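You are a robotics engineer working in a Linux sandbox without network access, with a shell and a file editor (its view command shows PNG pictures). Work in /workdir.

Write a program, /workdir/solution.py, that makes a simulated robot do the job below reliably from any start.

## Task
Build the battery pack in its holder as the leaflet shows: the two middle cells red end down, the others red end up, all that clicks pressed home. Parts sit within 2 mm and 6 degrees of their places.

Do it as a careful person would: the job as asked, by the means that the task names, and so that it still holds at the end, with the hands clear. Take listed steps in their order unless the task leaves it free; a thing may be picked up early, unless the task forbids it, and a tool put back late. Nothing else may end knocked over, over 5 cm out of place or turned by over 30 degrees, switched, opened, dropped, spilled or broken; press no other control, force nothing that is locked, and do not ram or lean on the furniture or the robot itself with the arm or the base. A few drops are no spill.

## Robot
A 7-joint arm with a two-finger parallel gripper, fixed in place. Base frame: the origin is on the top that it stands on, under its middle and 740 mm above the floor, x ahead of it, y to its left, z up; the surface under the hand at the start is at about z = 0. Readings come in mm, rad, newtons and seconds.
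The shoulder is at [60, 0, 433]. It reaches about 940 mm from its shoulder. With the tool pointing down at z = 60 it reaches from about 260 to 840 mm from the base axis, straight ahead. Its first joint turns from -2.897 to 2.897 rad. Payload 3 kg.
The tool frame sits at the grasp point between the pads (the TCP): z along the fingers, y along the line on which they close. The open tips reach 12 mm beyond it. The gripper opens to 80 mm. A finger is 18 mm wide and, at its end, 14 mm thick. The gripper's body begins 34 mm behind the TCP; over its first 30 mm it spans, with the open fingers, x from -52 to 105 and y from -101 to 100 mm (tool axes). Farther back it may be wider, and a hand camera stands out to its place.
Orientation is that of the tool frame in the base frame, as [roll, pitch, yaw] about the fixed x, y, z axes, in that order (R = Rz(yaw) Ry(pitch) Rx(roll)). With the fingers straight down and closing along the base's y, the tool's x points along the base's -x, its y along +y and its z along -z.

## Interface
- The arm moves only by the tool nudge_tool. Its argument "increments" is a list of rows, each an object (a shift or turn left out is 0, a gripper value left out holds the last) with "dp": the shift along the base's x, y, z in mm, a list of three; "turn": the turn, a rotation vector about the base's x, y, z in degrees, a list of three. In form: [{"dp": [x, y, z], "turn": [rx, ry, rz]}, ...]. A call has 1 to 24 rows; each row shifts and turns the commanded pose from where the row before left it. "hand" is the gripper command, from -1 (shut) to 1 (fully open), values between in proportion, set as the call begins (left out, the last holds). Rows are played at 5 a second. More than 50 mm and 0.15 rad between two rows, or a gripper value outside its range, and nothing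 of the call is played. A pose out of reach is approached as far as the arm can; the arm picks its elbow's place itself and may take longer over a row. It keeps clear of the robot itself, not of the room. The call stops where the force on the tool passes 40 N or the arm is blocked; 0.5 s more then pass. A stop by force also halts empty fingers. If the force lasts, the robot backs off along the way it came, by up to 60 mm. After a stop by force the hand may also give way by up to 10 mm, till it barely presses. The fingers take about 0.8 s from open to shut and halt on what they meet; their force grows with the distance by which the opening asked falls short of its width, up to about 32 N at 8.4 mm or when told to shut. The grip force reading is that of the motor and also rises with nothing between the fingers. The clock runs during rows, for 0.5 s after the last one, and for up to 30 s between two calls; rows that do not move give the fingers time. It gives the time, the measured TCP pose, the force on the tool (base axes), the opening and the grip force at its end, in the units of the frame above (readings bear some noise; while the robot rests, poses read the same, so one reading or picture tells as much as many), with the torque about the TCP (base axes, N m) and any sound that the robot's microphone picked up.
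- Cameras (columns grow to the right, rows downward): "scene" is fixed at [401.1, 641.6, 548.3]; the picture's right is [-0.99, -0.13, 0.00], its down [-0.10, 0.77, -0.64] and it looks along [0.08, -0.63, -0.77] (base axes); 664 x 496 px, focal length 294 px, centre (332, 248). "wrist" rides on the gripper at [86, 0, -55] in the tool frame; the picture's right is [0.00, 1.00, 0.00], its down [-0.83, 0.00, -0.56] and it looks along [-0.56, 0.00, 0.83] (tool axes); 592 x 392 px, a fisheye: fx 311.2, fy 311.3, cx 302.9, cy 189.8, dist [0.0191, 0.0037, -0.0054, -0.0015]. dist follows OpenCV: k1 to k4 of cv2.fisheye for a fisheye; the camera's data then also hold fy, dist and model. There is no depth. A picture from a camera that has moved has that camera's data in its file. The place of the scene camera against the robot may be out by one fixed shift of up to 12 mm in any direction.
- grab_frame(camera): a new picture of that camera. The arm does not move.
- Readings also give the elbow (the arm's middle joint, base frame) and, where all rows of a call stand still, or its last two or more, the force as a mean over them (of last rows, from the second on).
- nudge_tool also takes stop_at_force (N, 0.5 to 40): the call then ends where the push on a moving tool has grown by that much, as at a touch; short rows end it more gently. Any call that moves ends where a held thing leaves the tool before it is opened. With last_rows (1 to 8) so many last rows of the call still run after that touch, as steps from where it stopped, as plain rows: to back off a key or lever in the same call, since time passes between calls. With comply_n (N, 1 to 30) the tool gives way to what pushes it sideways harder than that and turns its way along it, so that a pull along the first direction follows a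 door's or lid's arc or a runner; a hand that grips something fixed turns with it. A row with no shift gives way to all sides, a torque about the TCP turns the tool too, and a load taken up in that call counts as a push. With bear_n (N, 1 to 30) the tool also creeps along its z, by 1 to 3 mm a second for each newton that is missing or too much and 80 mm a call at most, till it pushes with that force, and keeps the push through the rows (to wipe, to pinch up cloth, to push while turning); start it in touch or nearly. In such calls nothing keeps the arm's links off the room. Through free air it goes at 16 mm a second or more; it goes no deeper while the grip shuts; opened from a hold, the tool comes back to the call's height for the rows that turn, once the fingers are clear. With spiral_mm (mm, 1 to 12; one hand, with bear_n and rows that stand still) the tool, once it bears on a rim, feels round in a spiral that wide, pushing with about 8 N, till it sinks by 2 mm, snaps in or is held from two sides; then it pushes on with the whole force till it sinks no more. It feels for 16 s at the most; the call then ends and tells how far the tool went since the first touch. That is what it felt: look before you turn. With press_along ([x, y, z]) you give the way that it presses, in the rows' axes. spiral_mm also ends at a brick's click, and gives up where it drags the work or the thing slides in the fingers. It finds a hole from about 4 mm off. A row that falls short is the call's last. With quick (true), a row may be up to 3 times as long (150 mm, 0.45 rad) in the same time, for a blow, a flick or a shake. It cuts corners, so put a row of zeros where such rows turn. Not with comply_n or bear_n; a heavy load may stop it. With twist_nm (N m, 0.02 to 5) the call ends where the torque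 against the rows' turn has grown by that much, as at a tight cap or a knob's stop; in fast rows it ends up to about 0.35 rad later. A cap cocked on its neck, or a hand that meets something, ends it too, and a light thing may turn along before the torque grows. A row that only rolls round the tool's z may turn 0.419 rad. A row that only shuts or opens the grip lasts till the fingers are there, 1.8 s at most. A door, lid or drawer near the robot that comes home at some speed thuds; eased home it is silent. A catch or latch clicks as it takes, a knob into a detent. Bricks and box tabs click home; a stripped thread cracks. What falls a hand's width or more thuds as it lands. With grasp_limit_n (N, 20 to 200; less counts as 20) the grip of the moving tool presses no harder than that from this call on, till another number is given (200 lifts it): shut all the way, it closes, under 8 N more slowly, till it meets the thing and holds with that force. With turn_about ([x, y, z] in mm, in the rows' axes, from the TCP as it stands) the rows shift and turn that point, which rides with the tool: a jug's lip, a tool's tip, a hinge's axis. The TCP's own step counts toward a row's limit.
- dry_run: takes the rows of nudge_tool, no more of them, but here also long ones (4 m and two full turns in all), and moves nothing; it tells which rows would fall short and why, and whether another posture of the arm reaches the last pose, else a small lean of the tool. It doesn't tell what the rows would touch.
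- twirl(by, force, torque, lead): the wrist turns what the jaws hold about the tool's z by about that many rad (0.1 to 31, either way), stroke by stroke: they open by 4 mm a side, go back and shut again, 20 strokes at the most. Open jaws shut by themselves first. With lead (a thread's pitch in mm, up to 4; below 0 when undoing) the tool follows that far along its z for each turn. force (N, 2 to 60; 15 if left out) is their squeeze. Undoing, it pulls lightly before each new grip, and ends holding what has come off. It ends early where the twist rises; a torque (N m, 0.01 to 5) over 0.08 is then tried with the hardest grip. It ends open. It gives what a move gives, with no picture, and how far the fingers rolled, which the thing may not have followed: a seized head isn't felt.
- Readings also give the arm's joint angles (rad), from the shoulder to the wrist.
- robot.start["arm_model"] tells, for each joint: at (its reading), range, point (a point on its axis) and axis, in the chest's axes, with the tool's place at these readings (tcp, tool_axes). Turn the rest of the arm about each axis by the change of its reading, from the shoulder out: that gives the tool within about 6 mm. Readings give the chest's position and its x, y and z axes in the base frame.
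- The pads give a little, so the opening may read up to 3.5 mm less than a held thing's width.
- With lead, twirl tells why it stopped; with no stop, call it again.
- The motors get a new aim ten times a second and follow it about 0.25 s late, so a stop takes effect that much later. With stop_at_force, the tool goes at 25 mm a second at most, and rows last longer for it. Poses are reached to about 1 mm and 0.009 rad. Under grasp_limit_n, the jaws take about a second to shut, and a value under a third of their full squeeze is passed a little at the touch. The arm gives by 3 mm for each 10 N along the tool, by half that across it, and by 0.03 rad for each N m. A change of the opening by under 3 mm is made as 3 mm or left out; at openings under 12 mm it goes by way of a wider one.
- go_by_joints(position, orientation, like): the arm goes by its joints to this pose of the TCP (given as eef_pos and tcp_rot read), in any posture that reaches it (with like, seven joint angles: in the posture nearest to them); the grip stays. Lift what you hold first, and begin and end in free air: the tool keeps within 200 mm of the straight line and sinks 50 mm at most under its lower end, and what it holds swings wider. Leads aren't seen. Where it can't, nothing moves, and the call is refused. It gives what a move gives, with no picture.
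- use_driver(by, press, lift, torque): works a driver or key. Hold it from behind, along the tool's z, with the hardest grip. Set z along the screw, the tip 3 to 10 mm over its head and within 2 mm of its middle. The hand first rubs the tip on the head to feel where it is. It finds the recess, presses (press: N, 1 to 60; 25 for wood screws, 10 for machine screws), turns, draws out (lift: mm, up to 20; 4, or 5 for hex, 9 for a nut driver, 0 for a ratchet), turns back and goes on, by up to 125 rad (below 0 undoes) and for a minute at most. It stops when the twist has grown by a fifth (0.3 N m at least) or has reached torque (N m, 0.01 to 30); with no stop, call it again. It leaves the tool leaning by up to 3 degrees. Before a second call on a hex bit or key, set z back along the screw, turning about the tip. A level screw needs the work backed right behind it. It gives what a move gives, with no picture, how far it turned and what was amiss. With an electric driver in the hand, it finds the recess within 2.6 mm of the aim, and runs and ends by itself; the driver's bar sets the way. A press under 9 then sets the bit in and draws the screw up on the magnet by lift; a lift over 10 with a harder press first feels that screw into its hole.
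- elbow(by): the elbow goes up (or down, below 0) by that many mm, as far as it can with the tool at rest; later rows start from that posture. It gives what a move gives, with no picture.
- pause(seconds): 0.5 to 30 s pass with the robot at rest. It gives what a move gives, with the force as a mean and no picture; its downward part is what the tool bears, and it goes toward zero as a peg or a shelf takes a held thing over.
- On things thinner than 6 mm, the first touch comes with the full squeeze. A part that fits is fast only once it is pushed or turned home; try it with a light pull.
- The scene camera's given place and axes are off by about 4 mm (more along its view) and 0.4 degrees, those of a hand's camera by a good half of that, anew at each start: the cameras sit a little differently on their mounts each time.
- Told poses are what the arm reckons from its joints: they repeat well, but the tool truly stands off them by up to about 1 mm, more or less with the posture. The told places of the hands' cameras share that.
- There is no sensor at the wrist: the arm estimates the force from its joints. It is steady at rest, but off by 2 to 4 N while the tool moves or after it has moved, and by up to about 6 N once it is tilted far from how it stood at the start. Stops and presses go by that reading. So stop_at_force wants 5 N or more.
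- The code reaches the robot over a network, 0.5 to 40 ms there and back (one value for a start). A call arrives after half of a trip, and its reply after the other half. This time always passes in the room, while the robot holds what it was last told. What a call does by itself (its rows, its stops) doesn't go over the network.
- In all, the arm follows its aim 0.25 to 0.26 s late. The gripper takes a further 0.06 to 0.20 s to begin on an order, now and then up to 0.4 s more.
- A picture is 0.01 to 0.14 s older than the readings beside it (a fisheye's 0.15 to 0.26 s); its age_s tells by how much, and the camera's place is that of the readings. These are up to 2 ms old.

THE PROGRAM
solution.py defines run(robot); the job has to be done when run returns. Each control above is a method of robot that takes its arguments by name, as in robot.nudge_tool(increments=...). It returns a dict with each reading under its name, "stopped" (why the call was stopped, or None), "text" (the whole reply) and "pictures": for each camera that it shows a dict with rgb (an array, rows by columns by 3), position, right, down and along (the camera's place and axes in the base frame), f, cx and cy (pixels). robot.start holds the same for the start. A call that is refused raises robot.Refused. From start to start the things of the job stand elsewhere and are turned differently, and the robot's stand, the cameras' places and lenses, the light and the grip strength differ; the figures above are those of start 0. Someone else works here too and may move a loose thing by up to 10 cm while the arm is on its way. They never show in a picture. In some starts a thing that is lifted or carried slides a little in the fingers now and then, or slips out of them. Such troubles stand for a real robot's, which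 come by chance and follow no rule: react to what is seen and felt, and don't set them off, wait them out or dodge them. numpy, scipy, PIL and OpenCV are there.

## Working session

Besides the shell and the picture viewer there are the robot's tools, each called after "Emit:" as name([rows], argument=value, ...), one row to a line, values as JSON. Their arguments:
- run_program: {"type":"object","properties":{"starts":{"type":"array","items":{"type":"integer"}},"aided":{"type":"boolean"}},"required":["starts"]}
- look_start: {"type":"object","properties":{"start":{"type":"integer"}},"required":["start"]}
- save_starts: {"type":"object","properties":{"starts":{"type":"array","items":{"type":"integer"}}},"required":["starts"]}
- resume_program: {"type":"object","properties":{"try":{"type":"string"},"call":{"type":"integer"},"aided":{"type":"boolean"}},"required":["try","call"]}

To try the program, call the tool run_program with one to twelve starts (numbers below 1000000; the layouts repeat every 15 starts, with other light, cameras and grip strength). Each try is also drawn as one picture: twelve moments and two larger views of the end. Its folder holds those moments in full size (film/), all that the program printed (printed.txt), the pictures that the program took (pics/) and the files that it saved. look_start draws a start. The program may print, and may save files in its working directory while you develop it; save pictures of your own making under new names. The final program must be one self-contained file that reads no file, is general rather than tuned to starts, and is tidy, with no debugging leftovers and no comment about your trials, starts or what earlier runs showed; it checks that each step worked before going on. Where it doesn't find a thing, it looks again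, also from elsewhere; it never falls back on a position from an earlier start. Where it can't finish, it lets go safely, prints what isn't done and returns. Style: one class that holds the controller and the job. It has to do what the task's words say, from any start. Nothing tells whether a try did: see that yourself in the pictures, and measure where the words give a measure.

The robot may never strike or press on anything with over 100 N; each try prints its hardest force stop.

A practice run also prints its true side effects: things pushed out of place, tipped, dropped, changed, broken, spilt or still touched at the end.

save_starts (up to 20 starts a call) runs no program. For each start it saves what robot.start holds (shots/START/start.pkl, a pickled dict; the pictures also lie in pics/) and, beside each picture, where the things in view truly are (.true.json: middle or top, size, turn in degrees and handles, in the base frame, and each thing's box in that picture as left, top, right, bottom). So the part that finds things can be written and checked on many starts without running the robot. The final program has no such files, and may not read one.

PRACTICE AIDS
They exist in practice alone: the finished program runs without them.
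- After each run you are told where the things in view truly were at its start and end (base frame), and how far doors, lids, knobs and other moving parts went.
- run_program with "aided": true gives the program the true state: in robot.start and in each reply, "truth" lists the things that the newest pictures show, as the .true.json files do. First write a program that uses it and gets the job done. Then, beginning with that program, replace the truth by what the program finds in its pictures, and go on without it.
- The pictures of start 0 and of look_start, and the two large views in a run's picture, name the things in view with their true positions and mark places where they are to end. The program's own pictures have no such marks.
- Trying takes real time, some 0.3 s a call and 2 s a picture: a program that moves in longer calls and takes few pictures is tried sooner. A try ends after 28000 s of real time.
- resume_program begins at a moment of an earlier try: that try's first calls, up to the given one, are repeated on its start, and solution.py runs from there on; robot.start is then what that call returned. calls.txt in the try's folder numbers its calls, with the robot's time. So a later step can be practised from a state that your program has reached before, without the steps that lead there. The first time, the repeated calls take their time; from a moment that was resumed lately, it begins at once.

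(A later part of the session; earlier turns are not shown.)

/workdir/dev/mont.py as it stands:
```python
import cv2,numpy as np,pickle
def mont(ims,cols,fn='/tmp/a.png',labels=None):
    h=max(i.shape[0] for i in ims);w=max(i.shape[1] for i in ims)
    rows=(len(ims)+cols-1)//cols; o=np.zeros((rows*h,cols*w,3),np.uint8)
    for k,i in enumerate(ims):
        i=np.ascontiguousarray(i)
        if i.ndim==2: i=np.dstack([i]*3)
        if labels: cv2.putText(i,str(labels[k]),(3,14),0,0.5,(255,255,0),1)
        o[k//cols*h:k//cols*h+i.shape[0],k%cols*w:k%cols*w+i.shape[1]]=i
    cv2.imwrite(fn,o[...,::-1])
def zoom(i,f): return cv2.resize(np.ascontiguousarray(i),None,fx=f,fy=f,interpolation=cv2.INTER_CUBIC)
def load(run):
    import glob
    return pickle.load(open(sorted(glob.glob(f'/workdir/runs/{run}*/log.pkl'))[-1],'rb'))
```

Emit:
run_program(starts=[168,169,170,171,172,173,174,175,176,177,178,179], aided=false)

```text
start 168: the program ran to its end; ended at 1529 s after 1107 calls; force stops 0; side effects: none; picture: runs/049_start168/film.png
truly, at the start (base frame, mm): pack foot middle [430.0, 286.0, 6.0], turned 76.0 degrees; lower cell spacer middle [322.0, 363.0, 10.0], turned -170.0 degrees; lithium cell middle [885.0, 101.0, 33.0], turned -148.0 degrees; lithium cell middle [677.0, -32.0, 33.0], turned -98.0 degrees; lithium cell middle [659.0, 151.0, 33.0], turned 43.0 degrees; lithium cell middle [745.0, 104.0, 37.0], turned 156.0 degrees; lithium cell middle [566.0, 87.0, 33.0], turned 50.0 degrees; lithium cell middle [609.0, 68.0, 33.0], turned -77.0 degrees; upper cell spacer middle [175.0, 334.0, 7.0], turned 15.0 degrees; wide bus plate middle [572.0, 342.0, 8.0], turned -149.0 degrees; narrow bus plate middle [316.0, 207.0,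 8.0], turned -70.0 degrees; insulating plate middle [812.0, 287.0, 18.0], turned -168.0 degrees; protection board middle [414.0, 288.0, 15.0], turned -148.0 degrees; red fuse middle [454.0, 68.0, 14.0], turned -54.0 degrees; charge indicator middle [569.0, 42.0, 7.0], turned 65.0 degrees; pack sleeve middle [231.0, 36.0, 28.0], turned -98.0 degrees
truly, at the end (base frame, mm): pack foot middle [550.0, 195.0, 15.0], turned 0.0 degrees; pack sleeve middle [550.0, 195.0, 58.0], turned 0.0 degrees; pack lid middle [550.0, 195.0, 106.0], turned 0.0 degrees; dust cap middle [550.0, 195.0, 122.0], turned 141.0 degrees; cell board middle [745.0, 130.0, 8.0], turned -180.0 degrees; parts board middle [754.0, 275.0, 8.0], turned -168.0 degrees; leaflet middle [419.0, -126.0, 133.0], turned 180.0 degrees
The pack is built.

start 169: the program ran to its end; ended at 1933 s after 1378 calls; force stops 0; side effects: none; picture: runs/049_start169/film.png
truly, at the start (base frame, mm): pack foot middle [434.0, 328.0, 6.0], turned -145.0 degrees; lower cell spacer middle [567.0, 360.0, 10.0], turned -24.0 degrees; lithium cell middle [830.0, 144.0, 37.0], turned -168.0 degrees; lithium cell middle [688.0, 37.0, 33.0], turned -83.0 degrees; lithium cell middle [785.0, 159.0, 37.0], turned 129.0 degrees; lithium cell middle [602.0, 28.0, 33.0], turned -172.0 degrees; lithium cell middle [454.0, 215.0, 33.0], turned 156.0 degrees; lithium cell middle [645.0, 81.0, 33.0], turned -94.0 degrees; upper cell spacer middle [164.0, 329.0, 7.0], turned 25.0 degrees; wide bus plate middle [376.0, 193.0, 8.0], turned 158.0 degrees; narrow bus plate middle [290.0, 39.0, 8.0], turned -31.0 degrees; insulating plate middle [811.0, 289.0, 18.0], turned 153.0 degrees; protection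 board middle [550.0, 99.0, 5.0], turned -72.0 degrees; red fuse middle [543.0, 289.0, 3.0], turned -36.0 degrees; charge indicator middle [594.0, 265.0, 7.0], turned 118.0 degrees; pack sleeve middle [282.0, 297.0, 28.0], turned 115.0 degrees
truly, at the end (base frame, mm): pack foot middle [550.0, 195.0, 15.0], turned -180.0 degrees; pack sleeve middle [550.0, 195.0, 58.0], turned 1.0 degrees; pack lid middle [550.0, 195.0, 106.0], turned -179.0 degrees; dust cap middle [152.0, 61.0, 6.0], turned -90.0 degrees; leaflet middle [557.0, -108.0, 133.0], turned 179.0 degrees
Stopped, as the fingers missed the cap. Not done: cap.

start 170: the program ran to its end; ended at 1854 s after 1307 calls; force stops 0; side effects: none; picture: runs/049_start170/film.png
truly, at the start (base frame, mm): pack foot middle [680.0, -171.0, 6.0], turned 169.0 degrees; lower cell spacer middle [413.0, -155.0, 10.0], turned -54.0 degrees; lithium cell middle [761.0, -466.0, 33.0], turned -99.0 degrees; lithium cell middle [499.0, -453.0, 33.0], turned -106.0 degrees; lithium cell middle [647.0, -313.0, 33.0], turned 130.0 degrees; lithium cell middle [549.0, -530.0, 33.0], turned -129.0 degrees; lithium cell middle [581.0, -196.0, 33.0], turned 107.0 degrees; lithium cell middle [383.0, -267.0, 33.0], turned -73.0 degrees; upper cell spacer middle [283.0, 95.0, 7.0], turned 139.0 degrees; wide bus plate middle [231.0, -140.0, 8.0], turned -46.0 degrees; narrow bus plate middle [539.0, -88.0, 8.0], turned 18.0 degrees; insulating plate middle [815.0, -352.0, 18.0], turned 135.0 degrees; protection board middle [464.0, -357.0, 5.0], turned 16.0 degrees; red fuse middle [468.0, -226.0, 13.0], turned 113.0 degrees; pack sleeve middle [272.0, -58.0, 28.0], turned 155.0 degrees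; pack lid middle [443.0, -19.0, 16.0], turned 62.0 degrees
truly, at the end (base frame, mm): pack foot middle [527.0, -251.0, 15.0], turned -45.0 degrees; pack sleeve middle [527.0, -251.0, 58.0], turned 135.0 degrees; pack lid middle [527.0, -251.0, 106.0], turned -45.0 degrees; dust cap middle [527.0, -251.0, 122.0], turned 91.0 degrees; cell board middle [619.0, -435.0, 8.0], turned 135.0 degrees; parts board middle [774.0, -310.0, 8.0], turned 135.0 degrees; leaflet middle [261.0, -459.0, 133.0], turned 130.0 degrees
The pack is built.

start 171: the program ran to its end; ended at 1699 s after 1233 calls; force stops 1, the hardest at 40 N; side effects: none; picture: runs/049_start171/film.png
truly, at the start (base frame, mm): pack foot middle [651.0, -42.0, 6.0], turned -30.0 degrees; lower cell spacer middle [548.0, -99.0, 10.0], turned -27.0 degrees; lithium cell middle [292.0, -136.0, 33.0], turned 109.0 degrees; lithium cell middle [209.0, 245.0, 33.0], turned 30.0 degrees; lithium cell middle [332.0, -131.0, 33.0], turned -62.0 degrees; lithium cell middle [325.0, 228.0, 33.0], turned 109.0 degrees; lithium cell middle [451.0, -76.0, 33.0], turned 8.0 degrees; lithium cell middle [394.0, 223.0, 33.0], turned -82.0 degrees; upper cell spacer middle [878.0, 153.0, 7.0], turned -142.0 degrees; wide bus plate middle [560.0, 168.0, 8.0], turned 62.0 degrees; narrow bus plate middle [464.0, 141.0, 8.0], turned 16.0 degrees; insulating plate middle [228.0, -7.0, 18.0], turned 3.0 degrees; protection board middle [580.0, 204.0, 6.0], turned -117.0 degrees; red fuse middle [647.0, -61.0, 11.0], turned 60.0 degrees; charge indicator middle [195.0, 95.0, 7.0], turned 41.0 degrees; pack sleeve middle [876.0, -45.0, 28.0], turned -176.0 degrees
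truly, at the end (base frame, mm): pack foot middle [500.0, 55.0, 15.0], turned -180.0 degrees; pack sleeve middle [500.0, 55.0, 58.0], turned -180.0 degrees; pack lid middle [500.0, 55.0, 106.0], turned 0.0 degrees; dust cap middle [500.0, 55.0, 122.0], turned 18.0 degrees; cell board middle [305.0, 120.0, 8.0], turned 0.0 degrees; parts board middle [287.0, -3.0, 8.0], turned 3.0 degrees; leaflet middle [429.0, 394.0, 133.0], turned 6.0 degrees
The pack is built.

start 172: the program ran to its end; ended at 1599 s after 1154 calls; force stops 0; side effects: none; picture: runs/049_start172/film.png
truly, at the start (base frame, mm): pack foot middle [550.0, 51.0, 6.0], turned -93.0 degrees; lower cell spacer middle [242.0, 16.0, 10.0], turned -53.0 degrees; lithium cell middle [818.0, -131.0, 33.0], turned -51.0 degrees; lithium cell middle [907.0, -96.0, 33.0], turned 129.0 degrees; lithium cell middle [707.0, -160.0, 37.0], turned 140.0 degrees; lithium cell middle [701.0, -212.0, 37.0], turned 150.0 degrees; lithium cell middle [542.0, -239.0, 33.0], turned -124.0 degrees; lithium cell middle [738.0, -284.0, 33.0], turned 61.0 degrees; upper cell spacer middle [137.0, -205.0, 7.0], turned 50.0 degrees; wide bus plate middle [439.0, -194.0, 8.0], turned 114.0 degrees; narrow bus plate middle [442.0, 45.0, 8.0], turned -46.0 degrees; insulating plate middle [809.0, -40.0, 18.0], turned -180.0 degrees; protection board middle [579.0, 39.0, 16.0], turned -169.0 degrees; red fuse middle [551.0, -145.0, 13.0], turned -93.0 degrees; charge indicator middle [452.0, -47.0, 7.0], turned 103.0 degrees; pack sleeve middle [260.0, -154.0, 28.0], turned -174.0 degrees
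truly, at the end (base frame, mm): pack foot middle [550.0, -104.0, 15.0], turned 0.0 degrees; pack sleeve middle [550.0, -104.0, 58.0], turned 0.0 degrees; pack lid middle [550.0, -104.0, 106.0], turned -180.0 degrees; dust cap middle [550.0, -104.0, 122.0], turned -103.0 degrees; cell board middle [704.0, -186.0, 8.0], turned 174.0 degrees; parts board middle [750.0, -40.0, 8.0], turned -180.0 degrees; leaflet middle [590.0, -439.0, 133.0], turned -173.0 degrees
The pack is built.

start 173: the program ran to its end; ended at 1537 s after 1090 calls; force stops 0; side effects: none; picture: runs/049_start173/film.png
truly, at the start (base frame, mm): pack foot middle [598.0, -502.0, 6.0], turned 97.0 degrees; lower cell spacer middle [776.0, -327.0, 10.0], turned 63.0 degrees; lithium cell middle [272.0, -121.0, 33.0], turned -15.0 degrees; lithium cell middle [405.0, -6.0, 33.0], turned -127.0 degrees; lithium cell middle [315.0, -104.0, 37.0], turned -77.0 degrees; lithium cell middle [350.0, -66.0, 37.0], turned -67.0 degrees; lithium cell middle [328.0, -414.0, 33.0], turned 50.0 degrees; lithium cell middle [486.0, -141.0, 33.0], turned 151.0 degrees; upper cell spacer middle [400.0, -432.0, 7.0], turned -133.0 degrees; wide bus plate middle [539.0, -286.0, 8.0], turned 17.0 degrees; narrow bus plate middle [419.0, -176.0, 8.0], turned -19.0 degrees; insulating plate middle [199.0, -142.0, 18.0], turned -45.0 degrees; protection board middle [348.0, -266.0, 13.0], turned -110.0 degrees; red fuse middle [290.0, -325.0, 3.0], turned -71.0 degrees; charge indicator middle [507.0, -449.0, 7.0], turned -99.0 degrees; pack sleeve middle [700.0, -553.0, 28.0], turned 35.0 degrees
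truly, at the end (base frame, mm): pack foot middle [428.0, -279.0, 15.0], turned -45.0 degrees; pack sleeve middle [428.0, -279.0, 58.0], turned 135.0 degrees; pack lid middle [428.0, -279.0, 106.0], turned 135.0 degrees; dust cap middle [428.0, -279.0, 122.0], turned -163.0 degrees; parts board middle [240.0, -184.0, 8.0], turned -45.0 degrees; cell board middle [333.0, -85.0, 8.0], turned -43.0 degrees; leaflet middle [570.0, 45.0, 133.0], turned -39.0 degrees
The pack is built.

start 174: the program ran to its end; ended at 1837 s after 1305 calls; force stops 0; side effects: none; picture: runs/049_start174/film.png
truly, at the start (base frame, mm): pack foot middle [442.0, 72.0, 6.0], turned -66.0 degrees; lower cell spacer middle [372.0, -34.0, 10.0], turned 16.0 degrees; lithium cell middle [695.0, -423.0, 33.0], turned -12.0 degrees; lithium cell middle [585.0, -573.0, 33.0], turned -150.0 degrees; lithium cell middle [594.0, -293.0, 33.0], turned -153.0 degrees; lithium cell middle [480.0, -396.0, 33.0], turned -74.0 degrees; lithium cell middle [511.0, -145.0, 33.0], turned 24.0 degrees; lithium cell middle [433.0, -320.0, 33.0], turned 35.0 degrees; upper cell spacer middle [284.0, 108.0, 7.0], turned -45.0 degrees; wide bus plate middle [247.0, -65.0, 8.0], turned 26.0 degrees; narrow bus plate middle [182.0, -34.0, 8.0], turned 142.0 degrees; insulating plate middle [774.0, -280.0, 18.0], turned 127.0 degrees; protection board middle [589.0, -154.0, 5.0], turned -54.0 degrees; red fuse middle [517.0, -264.0, 13.0], turned -89.0 degrees; charge indicator middle [381.0, -249.0, 7.0], turned -163.0 degrees; pack sleeve middle [317.0, -153.0, 28.0], turned -113.0 degrees
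truly, at the end (base frame, mm): pack foot middle [527.0, -251.0, 15.0], turned 135.0 degrees; pack sleeve middle [527.0, -251.0, 58.0], turned -45.0 degrees; pack lid middle [527.0, -251.0, 106.0], turned 135.0 degrees; dust cap middle [527.0, -251.0, 122.0], turned 146.0 degrees; cell board middle [626.0, -436.0, 8.0], turned 133.0 degrees; leaflet middle [307.0, -433.0, 133.0], turned 140.0 degrees; parts board middle [738.0, -233.0, 8.0], turned 127.0 degrees
The pack is built.

start 175: the program ran to its end; ended at 1667 s after 1201 calls; force stops 0; side effects: none; picture: runs/049_start175/film.png
truly, at the start (base frame, mm): pack foot middle [334.0, -330.0, 6.0], turned -136.0 degrees; lower cell spacer middle [579.0, -423.0, 10.0], turned -23.0 degrees; lithium cell middle [296.0, -105.0, 37.0], turned -4.0 degrees; lithium cell middle [372.0, 55.0, 33.0], turned 130.0 degrees; lithium cell middle [336.0, -132.0, 37.0], turned -68.0 degrees; lithium cell middle [365.0, -89.0, 37.0], turned -58.0 degrees; lithium cell middle [225.0, -309.0, 33.0], turned -139.0 degrees; lithium cell middle [558.0, -267.0, 33.0], turned 128.0 degrees; upper cell spacer middle [451.0, -512.0, 7.0], turned 45.0 degrees; wide bus plate middle [466.0, -175.0, 8.0], turned 28.0 degrees; narrow bus plate middle [599.0, -334.0, 8.0], turned 48.0 degrees; insulating plate middle [154.0, -138.0, 18.0], turned -43.0 degrees; protection board middle [330.0, -414.0, 5.0], turned -19.0 degrees; red fuse middle [383.0, -10.0, 3.0], turned 73.0 degrees; charge indicator middle [491.0, -407.0, 7.0], turned -128.0 degrees; pack sleeve middle [721.0, -378.0, 28.0], turned -141.0 degrees
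truly, at the end (base frame, mm): pack foot middle [428.0, -279.0, 15.0], turned 135.0 degrees; pack sleeve middle [428.0, -279.0, 58.0], turned 135.0 degrees; pack lid middle [428.0, -279.0, 106.0], turned 135.0 degrees; dust cap middle [428.0, -279.0, 122.0], turned -69.0 degrees; cell board middle [350.0, -110.0, 8.0], turned -34.0 degrees; parts board middle [197.0, -178.0, 8.0], turned -43.0 degrees; leaflet middle [705.0, -80.0, 133.0], turned -38.0 degrees
The pack is built.

start 176: the program ran to its end; ended at 1556 s after 1104 calls; force stops 0; side effects: none; picture: runs/049_start176/film.png
truly, at the start (base frame, mm): pack foot middle [281.0, -85.0, 6.0], turned -140.0 degrees; lower cell spacer middle [533.0, -90.0, 10.0], turned 167.0 degrees; lithium cell middle [712.0, -505.0, 33.0], turned 4.0 degrees; lithium cell middle [622.0, -565.0, 33.0], turned 26.0 degrees; lithium cell middle [540.0, -334.0, 33.0], turned -151.0 degrees; lithium cell middle [450.0, -413.0, 33.0], turned 85.0 degrees; lithium cell middle [620.0, -238.0, 33.0], turned 8.0 degrees; lithium cell middle [363.0, -360.0, 33.0], turned 44.0 degrees; upper cell spacer middle [249.0, 150.0, 7.0], turned 132.0 degrees; wide bus plate middle [342.0, -186.0, 8.0], turned 12.0 degrees; narrow bus plate middle [697.0, -225.0, 8.0], turned 141.0 degrees; insulating plate middle [758.0, -423.0, 18.0], turned 136.0 degrees; protection board middle [431.0, -124.0, 5.0], turned 120.0 degrees; red fuse middle [492.0, -324.0, 3.0], turned -62.0 degrees; charge indicator middle [644.0, -132.0, 7.0], turned 103.0 degrees; pack sleeve middle [206.0, -171.0, 28.0], turned 94.0 degrees
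truly, at the end (base frame, mm): pack foot middle [527.0, -251.0, 15.0], turned 135.0 degrees; pack sleeve middle [527.0, -251.0, 58.0], turned -46.0 degrees; pack lid middle [527.0, -251.0, 106.0], turned 134.0 degrees; dust cap middle [527.0, -251.0, 122.0], turned 46.0 degrees; cell board middle [619.0, -435.0, 8.0], turned 135.0 degrees; parts board middle [715.0, -382.0, 8.0], turned 136.0 degrees; leaflet middle [232.0, -440.0, 133.0], turned 134.0 degrees
The pack is built.

start 177: the program ran to its end; ended at 1630 s after 1162 calls; force stops 0; side effects: none; picture: runs/049_start177/film.png
truly, at the start (base frame, mm): pack foot middle [339.0, -22.0, 6.0], turned 49.0 degrees; lower cell spacer middle [615.0, -124.0, 10.0], turned -129.0 degrees; lithium cell middle [631.0, -566.0, 33.0], turned -160.0 degrees; lithium cell middle [698.0, -527.0, 33.0], turned 34.0 degrees; lithium cell middle [645.0, -249.0, 33.0], turned 50.0 degrees; lithium cell middle [531.0, -367.0, 33.0], turned 104.0 degrees; lithium cell middle [647.0, -192.0, 33.0], turned 166.0 degrees; lithium cell middle [490.0, -399.0, 33.0], turned 27.0 degrees; upper cell spacer middle [271.0, 99.0, 7.0], turned -54.0 degrees; wide bus plate middle [209.0, -97.0, 8.0], turned 89.0 degrees; narrow bus plate middle [442.0, -102.0, 8.0], turned -137.0 degrees; insulating plate middle [762.0, -414.0, 18.0], turned 136.0 degrees; protection board middle [567.0, -286.0, 19.0], turned -26.0 degrees; red fuse middle [761.0, -251.0, 3.0], turned -44.0 degrees; charge indicator middle [552.0, -160.0, 7.0], turned -103.0 degrees; pack sleeve middle [494.0, -41.0, 28.0], turned 147.0 degrees
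truly, at the end (base frame, mm): pack foot middle [527.0, -251.0, 15.0], turned -45.0 degrees; pack sleeve middle [527.0, -251.0, 58.0], turned -45.0 degrees; pack lid middle [527.0, -251.0, 106.0], turned 135.0 degrees; dust cap middle [527.0, -251.0, 122.0], turned -29.0 degrees; cell board middle [619.0, -435.0, 8.0], turned 135.0 degrees; parts board middle [720.0, -372.0, 8.0], turned 136.0 degrees; leaflet middle [312.0, -511.0, 133.0], turned 151.0 degrees
The pack is built.

start 178: the program ran to its end; ended at 1594 s after 1140 calls; force stops 0; side effects: none; picture: runs/049_start178/film.png
truly, at the start (base frame, mm): pack foot middle [651.0, -582.0, 6.0], turned -151.0 degrees; lower cell spacer middle [546.0, -628.0, 10.0], turned -138.0 degrees; lithium cell middle [270.0, -122.0, 33.0], turned 81.0 degrees; lithium cell middle [335.0, 72.0, 33.0], turned 30.0 degrees; lithium cell middle [317.0, -114.0, 37.0], turned -79.0 degrees; lithium cell middle [381.0, -23.0, 33.0], turned -35.0 degrees; lithium cell middle [349.0, -439.0, 33.0], turned -127.0 degrees; lithium cell middle [491.0, -228.0, 33.0], turned -3.0 degrees; upper cell spacer middle [474.0, -425.0, 7.0], turned -122.0 degrees; wide bus plate middle [401.0, -386.0, 8.0], turned -95.0 degrees; narrow bus plate middle [711.0, -302.0, 8.0], turned 4.0 degrees; insulating plate middle [216.0, -172.0, 18.0], turned -58.0 degrees; protection board middle [517.0, -298.0, 10.0], turned 67.0 degrees; red fuse middle [333.0, -284.0, 6.0], turned 5.0 degrees; charge indicator middle [475.0, -117.0, 7.0], turned 147.0 degrees; pack sleeve middle [659.0, -429.0, 28.0], turned 152.0 degrees
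truly, at the end (base frame, mm): pack foot middle [428.0, -279.0, 15.0], turned -45.0 degrees; pack sleeve middle [428.0, -279.0, 58.0], turned 135.0 degrees; pack lid middle [428.0, -279.0, 106.0], turned -45.0 degrees; dust cap middle [428.0, -279.0, 122.0], turned 136.0 degrees; parts board middle [247.0, -222.0, 8.0], turned -58.0 degrees; cell board middle [336.0, -95.0, 8.0], turned -45.0 degrees; leaflet middle [695.0, -89.0, 133.0], turned -46.0 degrees
The pack is built.

start 179: the program ran to its end; ended at 1569 s after 1104 calls; force stops 0; side effects: none; picture: runs/049_start179/film.png
truly, at the start (base frame, mm): pack foot middle [258.0, 150.0, 6.0], turned 177.0 degrees; lower cell spacer middle [373.0, 181.0, 10.0], turned -134.0 degrees; lithium cell middle [867.0, 134.0, 33.0], turned -170.0 degrees; lithium cell middle [827.0, 26.0, 33.0], turned -145.0 degrees; lithium cell middle [734.0, 153.0, 37.0], turned 151.0 degrees; lithium cell middle [772.0, 9.0, 33.0], turned 162.0 degrees; lithium cell middle [613.0, 125.0, 33.0], turned 125.0 degrees; lithium cell middle [681.0, 28.0, 33.0], turned -82.0 degrees; upper cell spacer middle [391.0, 314.0, 7.0], turned -78.0 degrees; wide bus plate middle [457.0, 208.0, 8.0], turned 81.0 degrees; narrow bus plate middle [490.0, 72.0, 8.0], turned -24.0 degrees; insulating plate middle [840.0, 257.0, 18.0], turned 175.0 degrees; protection board middle [595.0, 59.0, 5.0], turned 164.0 degrees; red fuse middle [584.0, 294.0, 3.0], turned 168.0 degrees; charge indicator middle [700.0, 370.0, 7.0], turned 158.0 degrees; pack sleeve middle [284.0, 46.0, 28.0], turned -108.0 degrees
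truly, at the end (base frame, mm): pack foot middle [550.0, 195.0, 15.0], turned 180.0 degrees; pack sleeve middle [550.0, 195.0, 58.0], turned 1.0 degrees; pack lid middle [550.0, 195.0, 106.0], turned 0.0 degrees; dust cap middle [550.0, 195.0, 122.0], turned 124.0 degrees; cell board middle [736.0, 127.0, 8.0], turned -175.0 degrees; parts board middle [781.0, 262.0, 8.0], turned 175.0 degrees; leaflet middle [562.0, -133.0, 133.0], turned -175.0 degrees
The pack is built.
```

```bash
cd /workdir && cp solution.py /tmp/final_049.py && cp solution.py dev/final_049.py && ls runs/049_start169 | head && ls runs/049_start169/pics | tail -5 && tail -150 runs/049_start169/calls.txt | cut -c1-200
```

```text
calls.txt
film
film.png
pics
printed.txt
solution.py
969_wrist.png
979_wrist.json
979_wrist.png
982_wrist.json
982_wrist.png
1229 1720.3 s go_by_joints
1230 1722.1 s go_by_joints
1231 1723.1 s pause
1232 1723.1 s grab_frame
1233 1726.3 s go_by_joints
1234 1729.1 s go_by_joints
1235 1730.1 s pause
1236 1730.2 s grab_frame
1237 1734.9 s nudge_tool
1238 1735.9 s go_by_joints
1239 1738.7 s go_by_joints
1240 1741.5 s go_by_joints
1241 1742.5 s go_by_joints
1242 1743.5 s pause
1243 1743.5 s grab_frame
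1244 1744.5 s nudge_tool
1245 1746.2 s nudge_tool
1246 1747.5 s nudge_tool
1247 1748.8 s nudge_tool
1248 1750.9 s pause
1249 1752.2 s nudge_tool
1250 1752.9 s nudge_tool
1251 1753.6 s nudge_tool
1252 1756.2 s go_by_joints
1253 1757.1 s go_by_joints
1254 1758.8 s go_by_joints
1255 1759.8 s pause
1256 1759.8 s grab_frame
1257 1763.0 s go_by_joints
1258 1765.9 s go_by_joints
1259 1766.9 s pause
1260 1766.9 s grab_frame
1261 1771.2 s nudge_tool
1262 1772.3 s go_by_joints
1263 1775.1 s go_by_joints
1264 1777.9 s go_by_joints
1265 1778.8 s go_by_joints
1266 1779.8 s pause
1267 1779.8 s grab_frame
1268 1780.9 s nudge_tool
1269 1782.4 s nudge_tool
1270 1783.7 s nudge_tool
1271 1785.2 s nudge_tool
1272 1787.2 s pause
1273 1788.5 s nudge_tool
1274 1789.3 s nudge_tool
1275 1790.0 s nudge_tool
1276 1792.6 s go_by_joints
1277 1794.5 s go_by_joints
1278 1796.4 s go_by_joints
1279 1798.1 s go_by_joints
1280 1799.1 s pause
1281 1799.1 s grab_frame
1282 1801.4 s go_by_joints
1283 1802.4 s pause
1284 1802.4 s grab_frame
1285 1804.8 s go_by_joints
1286 1806.3 s go_by_joints
1287 1807.3 s pause
1288 1807.3 s grab_frame
1289 1808.8 s go_by_joints
1290 1809.8 s pause
1291 1809.8 s grab_frame
1292 1811.3 s go_by_joints
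1293 1812.7 s go_by_joints
1294 1813.7 s pause
1295 1813.7 s grab_frame
1296 1815.5 s go_by_joints
1297 1816.5 s pause
1298 1816.5 s grab_frame
1299 1818.8 s go_by_joints
1300 1819.8 s pause
1301 1819.8 s grab_frame
1302 1821.9 s go_by_joints
1303 1822.9 s pause
1304 1822.9 s grab_frame
1305 1825.7 s go_by_joints
1306 1827.2 s go_by_joints
1307 1828.2 s go_by_joints
1308 1829.2 s pause
1309 1829.2 s grab_frame
1310 1832.4 s go_by_joints
1311 1835.3 s go_by_joints
1312 1836.3 s pause
1313 1836.3 s grab_frame
1314 1840.8 s nudge_tool
1315 1841.8 s go_by_joints
1316 1844.7 s go_by_joints
1317 1847.5 s go_by_joints
1318 1848.4 s go_by_joints
1319 1849.4 s pause
1320 1849.4 s grab_frame
1321 1850.5 s nudge_tool
1322 1852.2 s nudge_tool
1323 1853.5 s nudge_tool
1324 1854.8 s nudge_tool
1325 1856.8 s pause
1326 1858.1 s nudge_tool
1327 1858.8 s nudge_tool
1328 1859.5 s nudge_tool
1329 1862.1 s go_by_joints
1330 1863.0 s go_by_joints
1331 1864.7 s go_by_joints
1332 1865.7 s pause
1333 1865.7 s grab_frame
1334 1868.8 s go_by_joints
1335 1871.7 s go_by_joints
1336 1872.7 s pause
1337 1872.7 s grab_frame
1338 1876.8 s nudge_tool
1339 1877.9 s go_by_joints
1340 1880.7 s go_by_joints
1341 1883.5 s go_by_joints
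1342 1884.4 s go_by_joints
1343 1885.4 s pause
1344 1885.4 s grab_frame
1345 1886.5 s nudge_tool
1346 1888.0 s nudge_tool
1347 1889.3 s nudge_tool
1348 1890.6 s nudge_tool
1349 1892.6 s pause
1350 1894.1 s nudge_tool
1351 1894.8 s nudge_tool
1352 1895.5 s nudge_tool
1353 1898.2 s go_by_joints
1354 1899.0 s go_by_joints
1355 1900.7 s go_by_joints
1356 1901.7 s pause
1357 1901.7 s grab_frame
1358 1904.9 s go_by_joints
1359 1907.8 s go_by_joints
1360 1908.8 s pause
1361 1908.8 s grab_frame
1362 1912.9 s nudge_tool
1363 1913.9 s go_by_joints
1364 1916.7 s go_by_joints
1365 1919.5 s go_by_joints
1366 1920.4 s go_by_joints
1367 1921.4 s pause
1368 1921.4 s grab_frame
1369 1922.5 s nudge_tool
1370 1924.0 s nudge_tool
1371 1925.3 s nudge_tool
1372 1926.6 s nudge_tool
1373 1928.6 s pause
1374 1929.9 s nudge_tool
1375 1930.6 s nudge_tool
1376 1931.3 s nudge_tool
1377 1932.0 s nudge_tool
1378 1932.8 s nudge_tool
```

View /workdir/runs/049_start169/film.png

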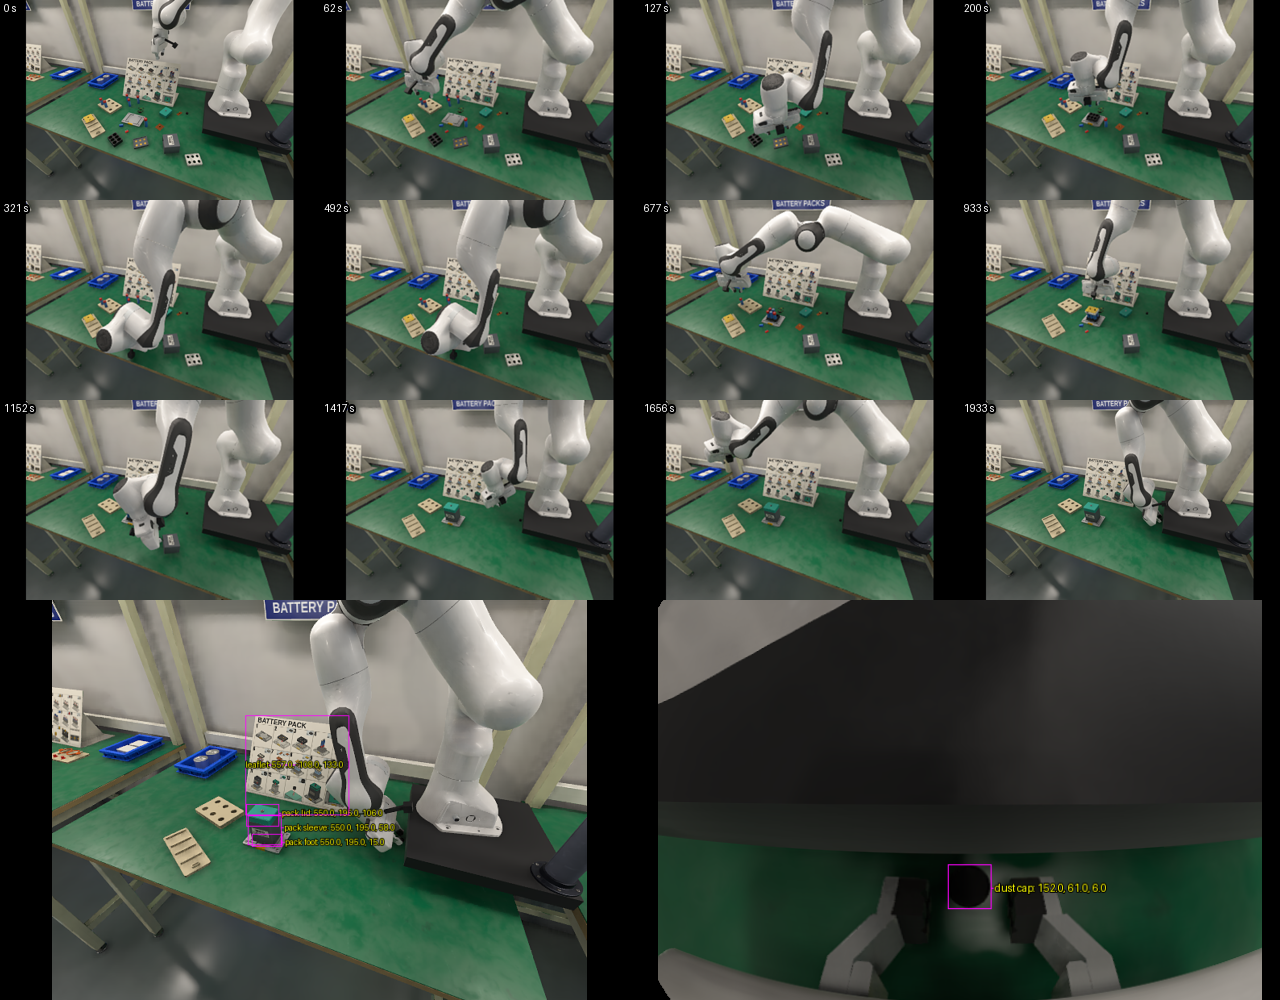

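```bash
cd /workdir && sed -n 258,440p src/60_builder.py
```

```text
            if quality(thing.shape, thing.T, near, others) < .6 * LEAST.get(thing.name, .4):
                self.forget(thing)
        for name in dict.fromkeys(SEARCH_ORDER):
            self.find(name, views)

    def search(self, thing):
        """Looks for a thing round where it was last, then all over the bench."""
        self.forget(thing)
        thing.sure = False
        if thing.last is not None:
            self.find(thing.name, self.look_twice(thing.last * [1, 1, 0], 330, -28), thing.last)
        for close in False, True:
            if thing.T is None:
                self.survey(close)
        if thing.T is None:
            raise RuntimeError(f"the {thing.name} was not found")

    def identify(self, thing, views):
        """Fits a thing anew to close views, in each way that it may lie; tells whether they bear it out."""
        shape, others, rests = thing.shape, self.scenery(thing), None if thing.sure else RESTS[thing.name]
        results = refine(shape, [thing.T], [backdrop(view, others) for view in views], others, self.rng, rests, True)
        if not results or results[0][0] < LEAST.get(thing.name, .4):
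            return False
        T, mark = results[0][1], MARKS.get(thing.name)
        if mark:
            twin = T @ nudged(np.eye(4), np.r_[0, 0, 0, np.pi * mark.axis], shape.middle)
            T = max(T, twin, key=lambda P: contrast(mark, P, views))
        thing.T = self.levelled(thing, T, views)
        return True

    def locate(self, thing):
        """Measures a loose thing's pose from close by, from two sides and from that of its mark."""
        mark = MARKS.get(thing.name)
        for _ in range(3):
            if thing.T is not None:
                middle, on_edge = apply(thing.T, thing.shape.middle), thing.name in ONE_SIDED and abs(thing.T[2, 2]) < .5
                views = self.look_twice(middle, side=thing.T[:3, 2] if on_edge else None)
                while self.identify(thing, views):
                    side = thing.T[:3, :3] @ mark.faces if mark else -Z
                    if side[2] < -.7 or len(views) > 4 or any(facing(mark, thing.T, view) > .4 for view in views):
                        thing.sure = not mark
                        return
                    views.append(self.look_at(middle, 185, side=side))
            self.search(thing)
        raise RuntimeError(f"the {thing.name} could not be made out")

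    def levelled(self, thing, T, views):
        """A pose fitted anew as lying flat, if it nearly does."""
        shape, flat = thing.shape, level(thing.shape, T)
        if angle(flat, T) > 3.5:
            return T
        above = bottom(shape, flat) - self.bench
        prior, spread = (shifted(flat, -Z * above), .08) if above < 2.5 else (flat, 2)
        return fit(shape, flat, views, self.scenery(thing), prior, [3, 3, spread, .1, .1, 5], (3, 2))

    # ------------------------------------------------------------ planning

    def hand_room(self, poses, widths, gaps, points):
        """How near fingers that close on these widths, and the padded hand, come to the bench or the points."""
        room = np.zeros(len(poses))
        for width, gap in {*zip(widths, gaps)}:
            hand, these = hand_shape(round(width) + 3, min(round(width + 2 * gap), 80), 4), (widths == width) & (gaps == gap)
            room[these] = np.minimum(clearance(hand, poses[these], points, 6.), 2 * (bottom(hand, poses[these]) - self.bench))
        return room

    def usable(self, thing, G, widths, merit, ignore=(), judge=None):
        """Those of the best pinches that the hand can take where the thing lies: (row, gap, worth), best first."""
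        points, own = self.obstacles(thing.T[:3, 3], thing, *ignore), apply(thing.T, thing.shape.skin)
        merit = merit + self.failures * .2 * np.sin(G[:, :3, :3].reshape(-1, 9) @ self.rng.normal(0, 2, 9))
        order = np.argsort(-merit)
        order = order[bottom(hand_shape(0, 0, 4), thing.T @ G[order]) > self.bench + 1]
        for chunk in np.array_split(order, len(order) // 400 + 1):
            poses = thing.T @ G[chunk]
            q, good = self.reach(poses)
            chunk, poses, q = chunk[good], poses[good], q[good]
            good = self.reach(poses @ pose(p=-Z * BACK))[1]
            good[good] = self.hand_room(poses[good], widths[chunk[good]], np.full(good.sum(), 4), own) > .8
            rows, poses, q = (np.repeat(a[good], 2, 0) for a in (chunk, poses, q))
            gaps = np.resize([6., 2.5], len(rows))
            room = self.hand_room(poses, widths[rows], gaps, points)
            for back in BACK / 2, BACK:
                good = room > .7
                room[good] = np.minimum(room[good], self.hand_room(poses[good] @ pose(p=-Z * back), widths[rows[good]],
                                                                  gaps[good], points))
            limit = np.minimum(q - self.arm.low, self.arm.high - q).min(1, initial=.3) - np.maximum(abs(q[:, 4]) - 1.2, 0) / 2
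            worth = merit[rows] + .25 * np.log(np.maximum(room, .01)) + gaps / 20 + limit - abs(q - self.q).sum(1) / 30
            worth[room <= .7] = -np.inf
            if judge and np.isfinite(worth).any():
                worth[np.isfinite(worth)] += judge(rows[np.isfinite(worth)])
            best = [(rows[k], gaps[k], worth[k]) for k in np.argsort(-worth) if np.isfinite(worth[k])]
            if best:
                return best
        return []

    def plan_insertion(self, thing, task, ignore=()):
        """A grasp with which the thing can go straight to its seat, if there is one."""
        G, widths, _, merit = pinches(thing.name, thing.T, self.bench)
        seats = np.array([self.holder.T @ task.seat @ pose(turn(Z, yaw)) for yaw in task.yaws])
        tilts = np.degrees(np.arccos(np.clip(-G[:, :3, 2] @ task.seat[2, :3], -1, 1)))
        keep = (tilts < task.tilt + 1) & (G[:, :3, :3] @ SIGHT @ task.seat[2, :3] < -.5)
        if task.tilt < 45:
            keep &= norm(G[:, :2] @ [0, 0, 8, 1], axis=1) < (26 if thing.name == "board" else 4)
        if thing.name in PLATES:   # the fingertips stay above the spacer's rim, so that they are free to open
            keep &= G[:, 2, 3] > 16
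        G, widths, merit, chosen = G[keep], widths[keep], (merit - tilts / 40)[keep], {}
        points = self.obstacles(seats[0, :3, 3], thing, *ignore)

        def judge(rows):
            unique, back = np.unique(rows, return_inverse=True)
            poses = (seats @ G[unique, None]).reshape(-1, 4, 4)
            poses[:, 2, 3] += task.early
            q, good = self.reach(poses)
            good[good] = self.reach(shifted(poses[good], Z * (task.entry + 25)))[1]
            room = np.zeros(len(poses))
            room[good] = self.hand_room(poses[good], widths[unique].repeat(len(seats))[good], np.full(good.sum(), 3.5), points)
            worth = np.where(room > .9, .25 * np.log(np.clip(room, .01, 3)) - abs(q[:, 6] - .5) / 20, -np.inf)
            worth = worth.reshape(len(unique), -1)
            chosen.update(zip(unique, worth.argmax(1)))
            return worth.max(1)[back]

        for row, gap, _ in self.usable(thing, G, widths, merit, ignore, judge)[:1]:
            return SimpleNamespace(G=G[row], width=widths[row], gap=gap, place=seats[chosen[row]], square=True)

    def handlings(self, thing, upward, turning, ignore=(), ways=pinches):
        """Usable grasps, each with the way that the thing then lies when it is put down at the origin.

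        They leave it lying as it does or, with turning, turn it a quarter towards upward (+1 or -1).
        The hand has no room to turn a small part all the way: that tips the last 15 degrees when it is let go."""
        G, widths, swings, merit = (np.repeat(a, 2, 0) for a in ways(thing.name, thing.T, self.bench))
        tilts = -swings % 90 - np.resize([0, 90], len(G))
        tilts -= 15 * np.sign(tilts) * (turning and thing.shape.radius < 20)
        tools = np.array([pose(tool_turn(0, tilt)) for tilt in np.arange(-90, 90, 7.5)])[np.int32(tilts / 7.5 + 12)]
        lying = tools @ inv(G)
        tools[:, :3, 3] = -(lying @ np.r_[thing.shape.middle, 1])[:, :3] * [1, 1, 0]
        tools[:, 2, 3] = self.bench - bottom(thing.shape, lying)
        stable = (abs(lying[:, 2, :3] @ np.array([R[2] for R in RESTS[thing.name]]).T) > .95).any(1)
        drop = np.maximum(self.bench + 1.1 - bottom(hand_shape(0, 0, 4), tools), 0)
        stable |= is_round(thing.shape) | (ways is corner_pinches)
        good = stable & (abs(tilts) < 55) & (drop < (.1 if thing.name == "cell" else 6))
        gain = np.round(lying[:, 2, 2] - np.round(thing.T[2, 2])) * upward
        if thing.name == "fuse":   # it can't stand on its blades, and is best taken lying flat
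            gain = np.round(abs(lying[:, 2, 0]) - np.round(abs(thing.T[2, 0]))) * upward
        rows = np.flatnonzero(good & (gain > 0 if turning else (gain == 0) & (lying[:, 2, :3] @ thing.T[2, :3] > .6)))
        merit, plans = merit - abs(tilts) / 150 - drop / 10, {}
        for row, gap, _ in self.usable(thing, G[rows], widths[rows], merit[rows], ignore):
            k = rows[row]
            plans.setdefault((tilts[k], widths[k]), SimpleNamespace(
                G=G[k], width=widths[k], gap=gap, place=tools[k] @ inv(G[k]), drop=drop[k], square=ways is pinches))
        return list(plans.values())

    def plan_shift(self, thing, task=None, keep_off=(), ignore=(), ways=pinches):
        """A grasp and a free place to put the thing down, if possible one from which it is nearer to its step."""
        for turning in True, False:
            fallback = None
            for plan in self.handlings(thing, task.seat[2, 2] if task else 0, turning, ignore, ways)[:6]:
                for place in self.free_places(thing, plan, keep_off):
                    found = SimpleNamespace(**{**vars(plan), "place": shifted(place, Z * plan.drop)})
                    fallback = fallback or found
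                    if not task or all(self.helps(thing, task, nudged(place, [0, 0, -.3, 0, 0, error], place[:3, 3]))
                                       for error in (-.12, .12)):
                        return found
            if fallback:
                return fallback

    def helps(self, thing, task, T):
        """Whether a thing that lay in this pose could go in, or be turned further for its step."""
        here, flat = thing.T, level(thing.shape, T)
        thing.T = shifted(flat, Z * (bottom(thing.shape, T) - bottom(thing.shape, flat)))
        plan = self.plan_insertion(thing, task) or self.handlings(thing, task.seat[2, 2], True)
        thing.T = here
        return bool(plan)

    def free_places(self, thing, plan, keep_off):
        """A few poses in which a plan can leave a thing on the bench, turned in different ways."""
        spots = apply(self.holder.T, grid(np.arange(-400, 401, 16), np.arange(-160, 201, 16), [0])) * [1, 1, 0]
        spots = spots[abs(norm(spots, axis=1) - 550) < 190]
        points = self.obstacles(self.holder.T[:3, 3], thing, reach=2000)
        size = norm(apply(plan.place, thing.shape.skin)[:, :2], axis=1).max()
        free = cKDTree(points[points[:, 2] < 120, :2]).query(spots[:, :2])[0] - size
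        cost = -np.minimum(free, 80) + norm(spots - thing.T[:3, 3], axis=1) / 25 + abs(norm(spots, axis=1) - 540) / 12
        to_edge = apply(inv(self.holder.T), spots)[:, 1] + EDGE
        cost += self.rng.uniform(0, 8, len(spots)) + .6 * np.maximum(190 - to_edge, 0)
        for other in keep_off:
```

```bash
cd /workdir && ls runs/049_start169/pics | grep png | sed 's/_wrist.png//' | sort -n | tail -50 | tr '\n' ' '; cat dev/pics.py; cat dev/tail.py; cat dev/make.py
```

```text
1140 1144 1147 1151 1155 1158 1161 1166 1170 1177 1191 1195 1202 1215 1219 1226 1241 1244 1248 1251 1255 1258 1261 1264 1269 1273 1280 1293 1297 1305 1318 1322 1329 1343 1346 1350 1353 1357 1360 1363 1366 1371 1376 1383 1396 1400 1407 1420 1424 1431 """pics.py RUNDIR FIRST LAST [crop]: montage of a try's own pictures -> /tmp/a.png"""
import sys,glob,os,cv2,numpy as np
sys.path.insert(0,'/workdir/dev')
from mont import mont
d,a,b=sys.argv[1],int(sys.argv[2]),int(sys.argv[3])
fs=sorted((int(os.path.basename(f).split('_')[0]),f) for f in glob.glob(d+'/pics/*_wrist.png'))
fs=[(n,f) for n,f in fs if a<=n<=b]
ims=[cv2.imread(f)[...,::-1] for n,f in fs]
if len(sys.argv)>4: ims=[i[60:360,130:470] for i in ims]
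mont(ims,5 if len(sys.argv)>4 else 3,labels=[n for n,f in fs])


# ================= development only
import pickle, time, traceback, base64, zlib
np.set_printoptions(precision=2, suppress=True, linewidth=200)
NM={'dust cap':'cap','pack foot':'foot','lower cell spacer':'lower spacer','lithium cell':'cell','upper cell spacer':'upper spacer','protection board':'board','red fuse':'fuse','charge indicator':'indicator','pack sleeve':'sleeve','pack lid':'lid'}
import builtins,sys
LOG=open('log.txt','w',1)
def print(*a,**k):
    builtins.print(*a,file=LOG)
    if str(a[0]).startswith(('Stopped','The pack','END','  !! do')): SHORT.append(' '.join(map(str,a))[:110].replace('  !! do ',''))
SHORT=[]; T0=time.time()
class Spy:
    def __init__(s, robot): s.r=robot; s.start=robot.start; s.Refused=robot.Refused; s.n=CFG.get('call',0); s.b=None; s.pics=[]; s.truth=[]; s.calls=[]; s.wait=0
    def __getattr__(s, name):
        def f(**k):
            t=time.time(); s.n+=1
            if s.n>CFG.get('call',0)+int(CFG.get('cap',1900)) or t-T0>int(CFG.get('secs',5400)): raise KeyboardInterrupt
            try: d=getattr(s.r,name)(**k)
            except s.Refused as e: print('     ',s.n,name,'REFUSED',e,np.array(k.get('position',0)),np.array(k.get('like',0)),'from',s.b.q); raise
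            pass; s.wait+=time.time()-t
            if 'truth' in d: s.truth=d['truth']
            rec={a:b for a,b in d.items() if a not in('pictures','truth')}; s.calls.append((s.n,name,k,rec))
            if name=='grab_frame':
                P=dict(d['pictures'][k['camera']]); P['rgb']=None
                s.pics.append(dict(n=s.n,pic=P,p=s.b.tcp[:3,3],R=s.b.tcp[:3,:3],w=s.b.opening,truth=d.get('truth'),state=state(s.b)))
                return d
            extra=d['text'].split('\n'); extra=[l for l in extra if l.split(':')[0] not in d and not l.startswith(('stopped','joints')) or l.startswith('heard')]
            if (d['stopped'] and 'changed by' not in d['stopped']) or (extra and name!='grab_frame') or s.b.verbose: print('     ',s.n,name,{a:b for a,b in k.items() if a not in('increments','position','like','orientation')},np.array(d['eef_pos']),'F',np.array(d['ft_force']),'w',d['gripper_width'],(d['stopped'] or '')[:40],' | '.join(extra))
            return d
        return f
def state(b):
    return dict(aim=b.aim,mount=b.mount,bench=b.bench,held=[i for i,t in enumerate(b.things) if t is b.held],
                things=[{k:v for k,v in vars(t).items() if k not in('shape','views')} for t in b.things],
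                **{k:getattr(b,k) for k in KEEP if hasattr(b,k)})
KEEP=('gains',)
def restore(b,S):
    for t,d in zip(b.things,S['things']): vars(t).update(d)
    b.mount,b.bench=S['mount'],S['bench']; b.aim=S.get('aim',b.aim); b.held=b.things[S['held'][0]] if S['held'] else None
    for k in KEEP:
        if k in S: setattr(b,k,S[k])
def show(b,t):
    if t.T is None: return t.name+' missing'
    c=apply(t.T,t.shape.middle); s='%s c=%s up=%s yaw %.1f'%(t.name,c.round(1),t.T[2,:3].round(2),np.degrees(np.arctan2(t.T[1,0],t.T[0,0])))
    tr=[u for u in b.robot.truth if NM.get(u['name'],u['name'])==t.name]
    if tr: u=min(tr,key=lambda u:norm(c-u['centre'])); s+=' truth d=%s yaw %s tilt %s'%((c-u['centre']).round(1),u['yaw'],u['tilt'])
    return s
def wrap(name,after=None,verbose=False):
    old=getattr(PackBuilder,name)
    def f(b,*a,**k):
        t0=time.time(); n0=b.robot.n; w0=b.robot.wait; b.states[n0,name]=pickle.dumps(state(b)); v=b.verbose; b.verbose=v or verbose
        if name=='do': print('=== do',STEPS.index(a[0]) if False else [s is a[0] for s in STEPS].index(True),a[0].name,'call',n0,'t %.0f'%b.reply['time_s'])
        try: r=old(b,*a,**k)
        except RuntimeError as e: print('  !!',name,e); raise
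        except ValueError as e: print('  !!',name,'VALUE',e); traceback.print_exc(file=LOG); raise
        finally: b.verbose=v
        if after and after(b,r,*a): print('  %s@%d'%(name,n0),after(b,r,*a),'[%.0fs]'%dt if (dt:=time.time()-t0-(b.robot.wait-w0))>4 else '')
        return r
    setattr(PackBuilder,name,f)
def plan_text(b,r,t,*a):
    if not r: return None
    P=t.T@r.G; s='w %.0f gap %.0f tcp(part) %s tilt %.0f cam %+.0f'%(r.width,r.gap,r.G[:3,3].round(1),np.degrees(np.arccos(min(-P[2,2],1))),np.degrees(np.arcsin(P[2,0])))
    return s+' -> %s up %s'%(r.place[:3,3].round(),r.place[2,:3].round())
def hand_text(T): return '%s %s'%(T[:3,3].round(1),np.degrees(rotvec(T[:3,:3])).round(1))
wrap('find_holder',lambda b,r:'%s mount %s leaflet %s'%(show(b,b.holder),hand_text(b.mount),(inv(b.holder.T)@b.leaflet.T)[:3,3].round()))
wrap('survey',lambda b,r,*a:'missing %s'%[t.name for t in b.things if t.T is None])
wrap('search',lambda b,r,t:show(b,t))
wrap('locate',lambda b,r,t:show(b,t))
wrap('plan_insertion',plan_text); wrap('plan_shift',plan_text)
wrap('pick',lambda b,r,t,p:'w %.1f off %s'%(b.opening,hand_text(t.in_hand@p.G)))
def delta(b,t,T,R):
    c=apply(t.T,t.shape.middle); return '%s %s'%((R.T@(apply(T,t.shape.middle)-c)).round(1),np.degrees(R.T@rotvec(T[:3,:3]@t.T[:3,:3].T)).round(1))
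def watch(name,text):
    old=getattr(PackBuilder,name)
    def f(b,*a,**k):
        t=b.held or (a[0] if hasattr(a[0],'shape') and hasattr(a[0],'loose') else None); before=None if t is None or t.T is None else t.T.copy()
        r=old(b,*a,**k); print('    %s@%d'%(name,b.robot.n),text(b,r,t,before,*a)); return r
    setattr(PackBuilder,name,f)
def true_off(b,t,R):
    c=apply(t.T,t.shape.middle); tr=[u for u in b.robot.truth if NM.get(u['name'],u['name'])==t.name]
    return (R.T@(min(tr,key=lambda u:norm(c-u['centre']))['centre']-c)).round(1) if tr else ''
def moved(b,t,before,R): return delta(b,SimpleNamespace(T=before,shape=t.shape),t.T,R)
watch('check_hold',lambda b,r,t,T,v:'sup %.2f %s true %s'%(edge_support(t.shape,t.T,[v],b.scenery(t)),moved(b,t,T,b.tcp[:3,:3]),true_off(b,t,b.tcp[:3,:3])))
watch('line_up',lambda b,r,t,T,task,seat:'base %s'%(b.holder.T[:3,:3].T@(r@t.in_hand-seat)[:3,3]).round(1))
watch('sink',lambda b,r,t,T,task,goal:'%s %s F %s'%(r,(b.holder.T[:3,:3].T@(b.tcp-goal)[:3,3]).round(1),b.force))
watch('push',lambda b,r,t,T,goal,force:'%s F %s clicked %s'%((b.holder.T[:3,:3].T@(b.tcp-goal)[:3,3]).round(1),b.force,b.clicked))
watch('inspect',lambda b,r,t,T,_:'%s %s'%(moved(b,t,T,b.holder.T[:3,:3]),show(b,t).partition('truth')[2]))
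wrap('put_down',lambda b,r,*a:''); wrap('insert',lambda b,r,*a:'',CFG.get('verbose',False)); wrap('do')
def steps(b,first,last=99):
    for task in STEPS[first:last]: b.clicked=False; b.persist(b.do,task)
def run(robot):
    spy=Spy(robot); b=PackBuilder(spy); spy.b=b; b.verbose=False; b.states={}; t0=time.time()
    try:
        if 'state' in CFG: restore(b,pickle.loads(base64.b64decode(CFG['state'])))
        globals()['b']=b; exec(CFG.get('code','b.build()'),globals())
    except (Exception,KeyboardInterrupt): traceback.print_exc(-2,file=sys.stdout); traceback.print_exc(file=LOG)
    b.states[spy.n,'end']=pickle.dumps(state(b))
    pickle.dump(dict(pics=spy.pics,states=b.states,calls=spy.calls,end=state(b),start={k:v for k,v in robot.start.items() if k!='pictures'}),open('log.pkl','wb'))
    print('END MB',__import__('resource').getrusage(0).ru_maxrss//1024,'calls',spy.n,'real %.0f wait %.0f sim %.0f'%(time.time()-t0,spy.wait,b.reply['time_s']))
    builtins.print(' | '.join(SHORT[-8:]))
"""make.py [final] | [code=...] [verbose=1] [from=RUN:CALL:METHOD]"""
import glob,sys,pickle,base64
src=''.join(open(f).read() for f in sorted(glob.glob('/workdir/src/*.py')))
if sys.argv[1:]!=['final']:
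    cfg=dict(a.split('=',1) for a in sys.argv[1:])
    if 'code' in cfg and cfg['code'].endswith('.py'): cfg['code']=open(cfg['code']).read()
    if 'from' in cfg:
        r,n,m=cfg.pop('from').split(':'); cfg['call']=int(n)
        L=pickle.load(open(glob.glob(f'/workdir/runs/{r}*/log.pkl')[0],'rb')); cfg['state']=base64.b64encode(pickle.dumps(L['end']) if m=='end' else L['states'][int(n),m]).decode()
    src+='\nCFG=%r\n'%cfg+open('/workdir/dev/tail.py').read()
open('/workdir/solution.py','w').write(src); compile(src,'s','exec')
```

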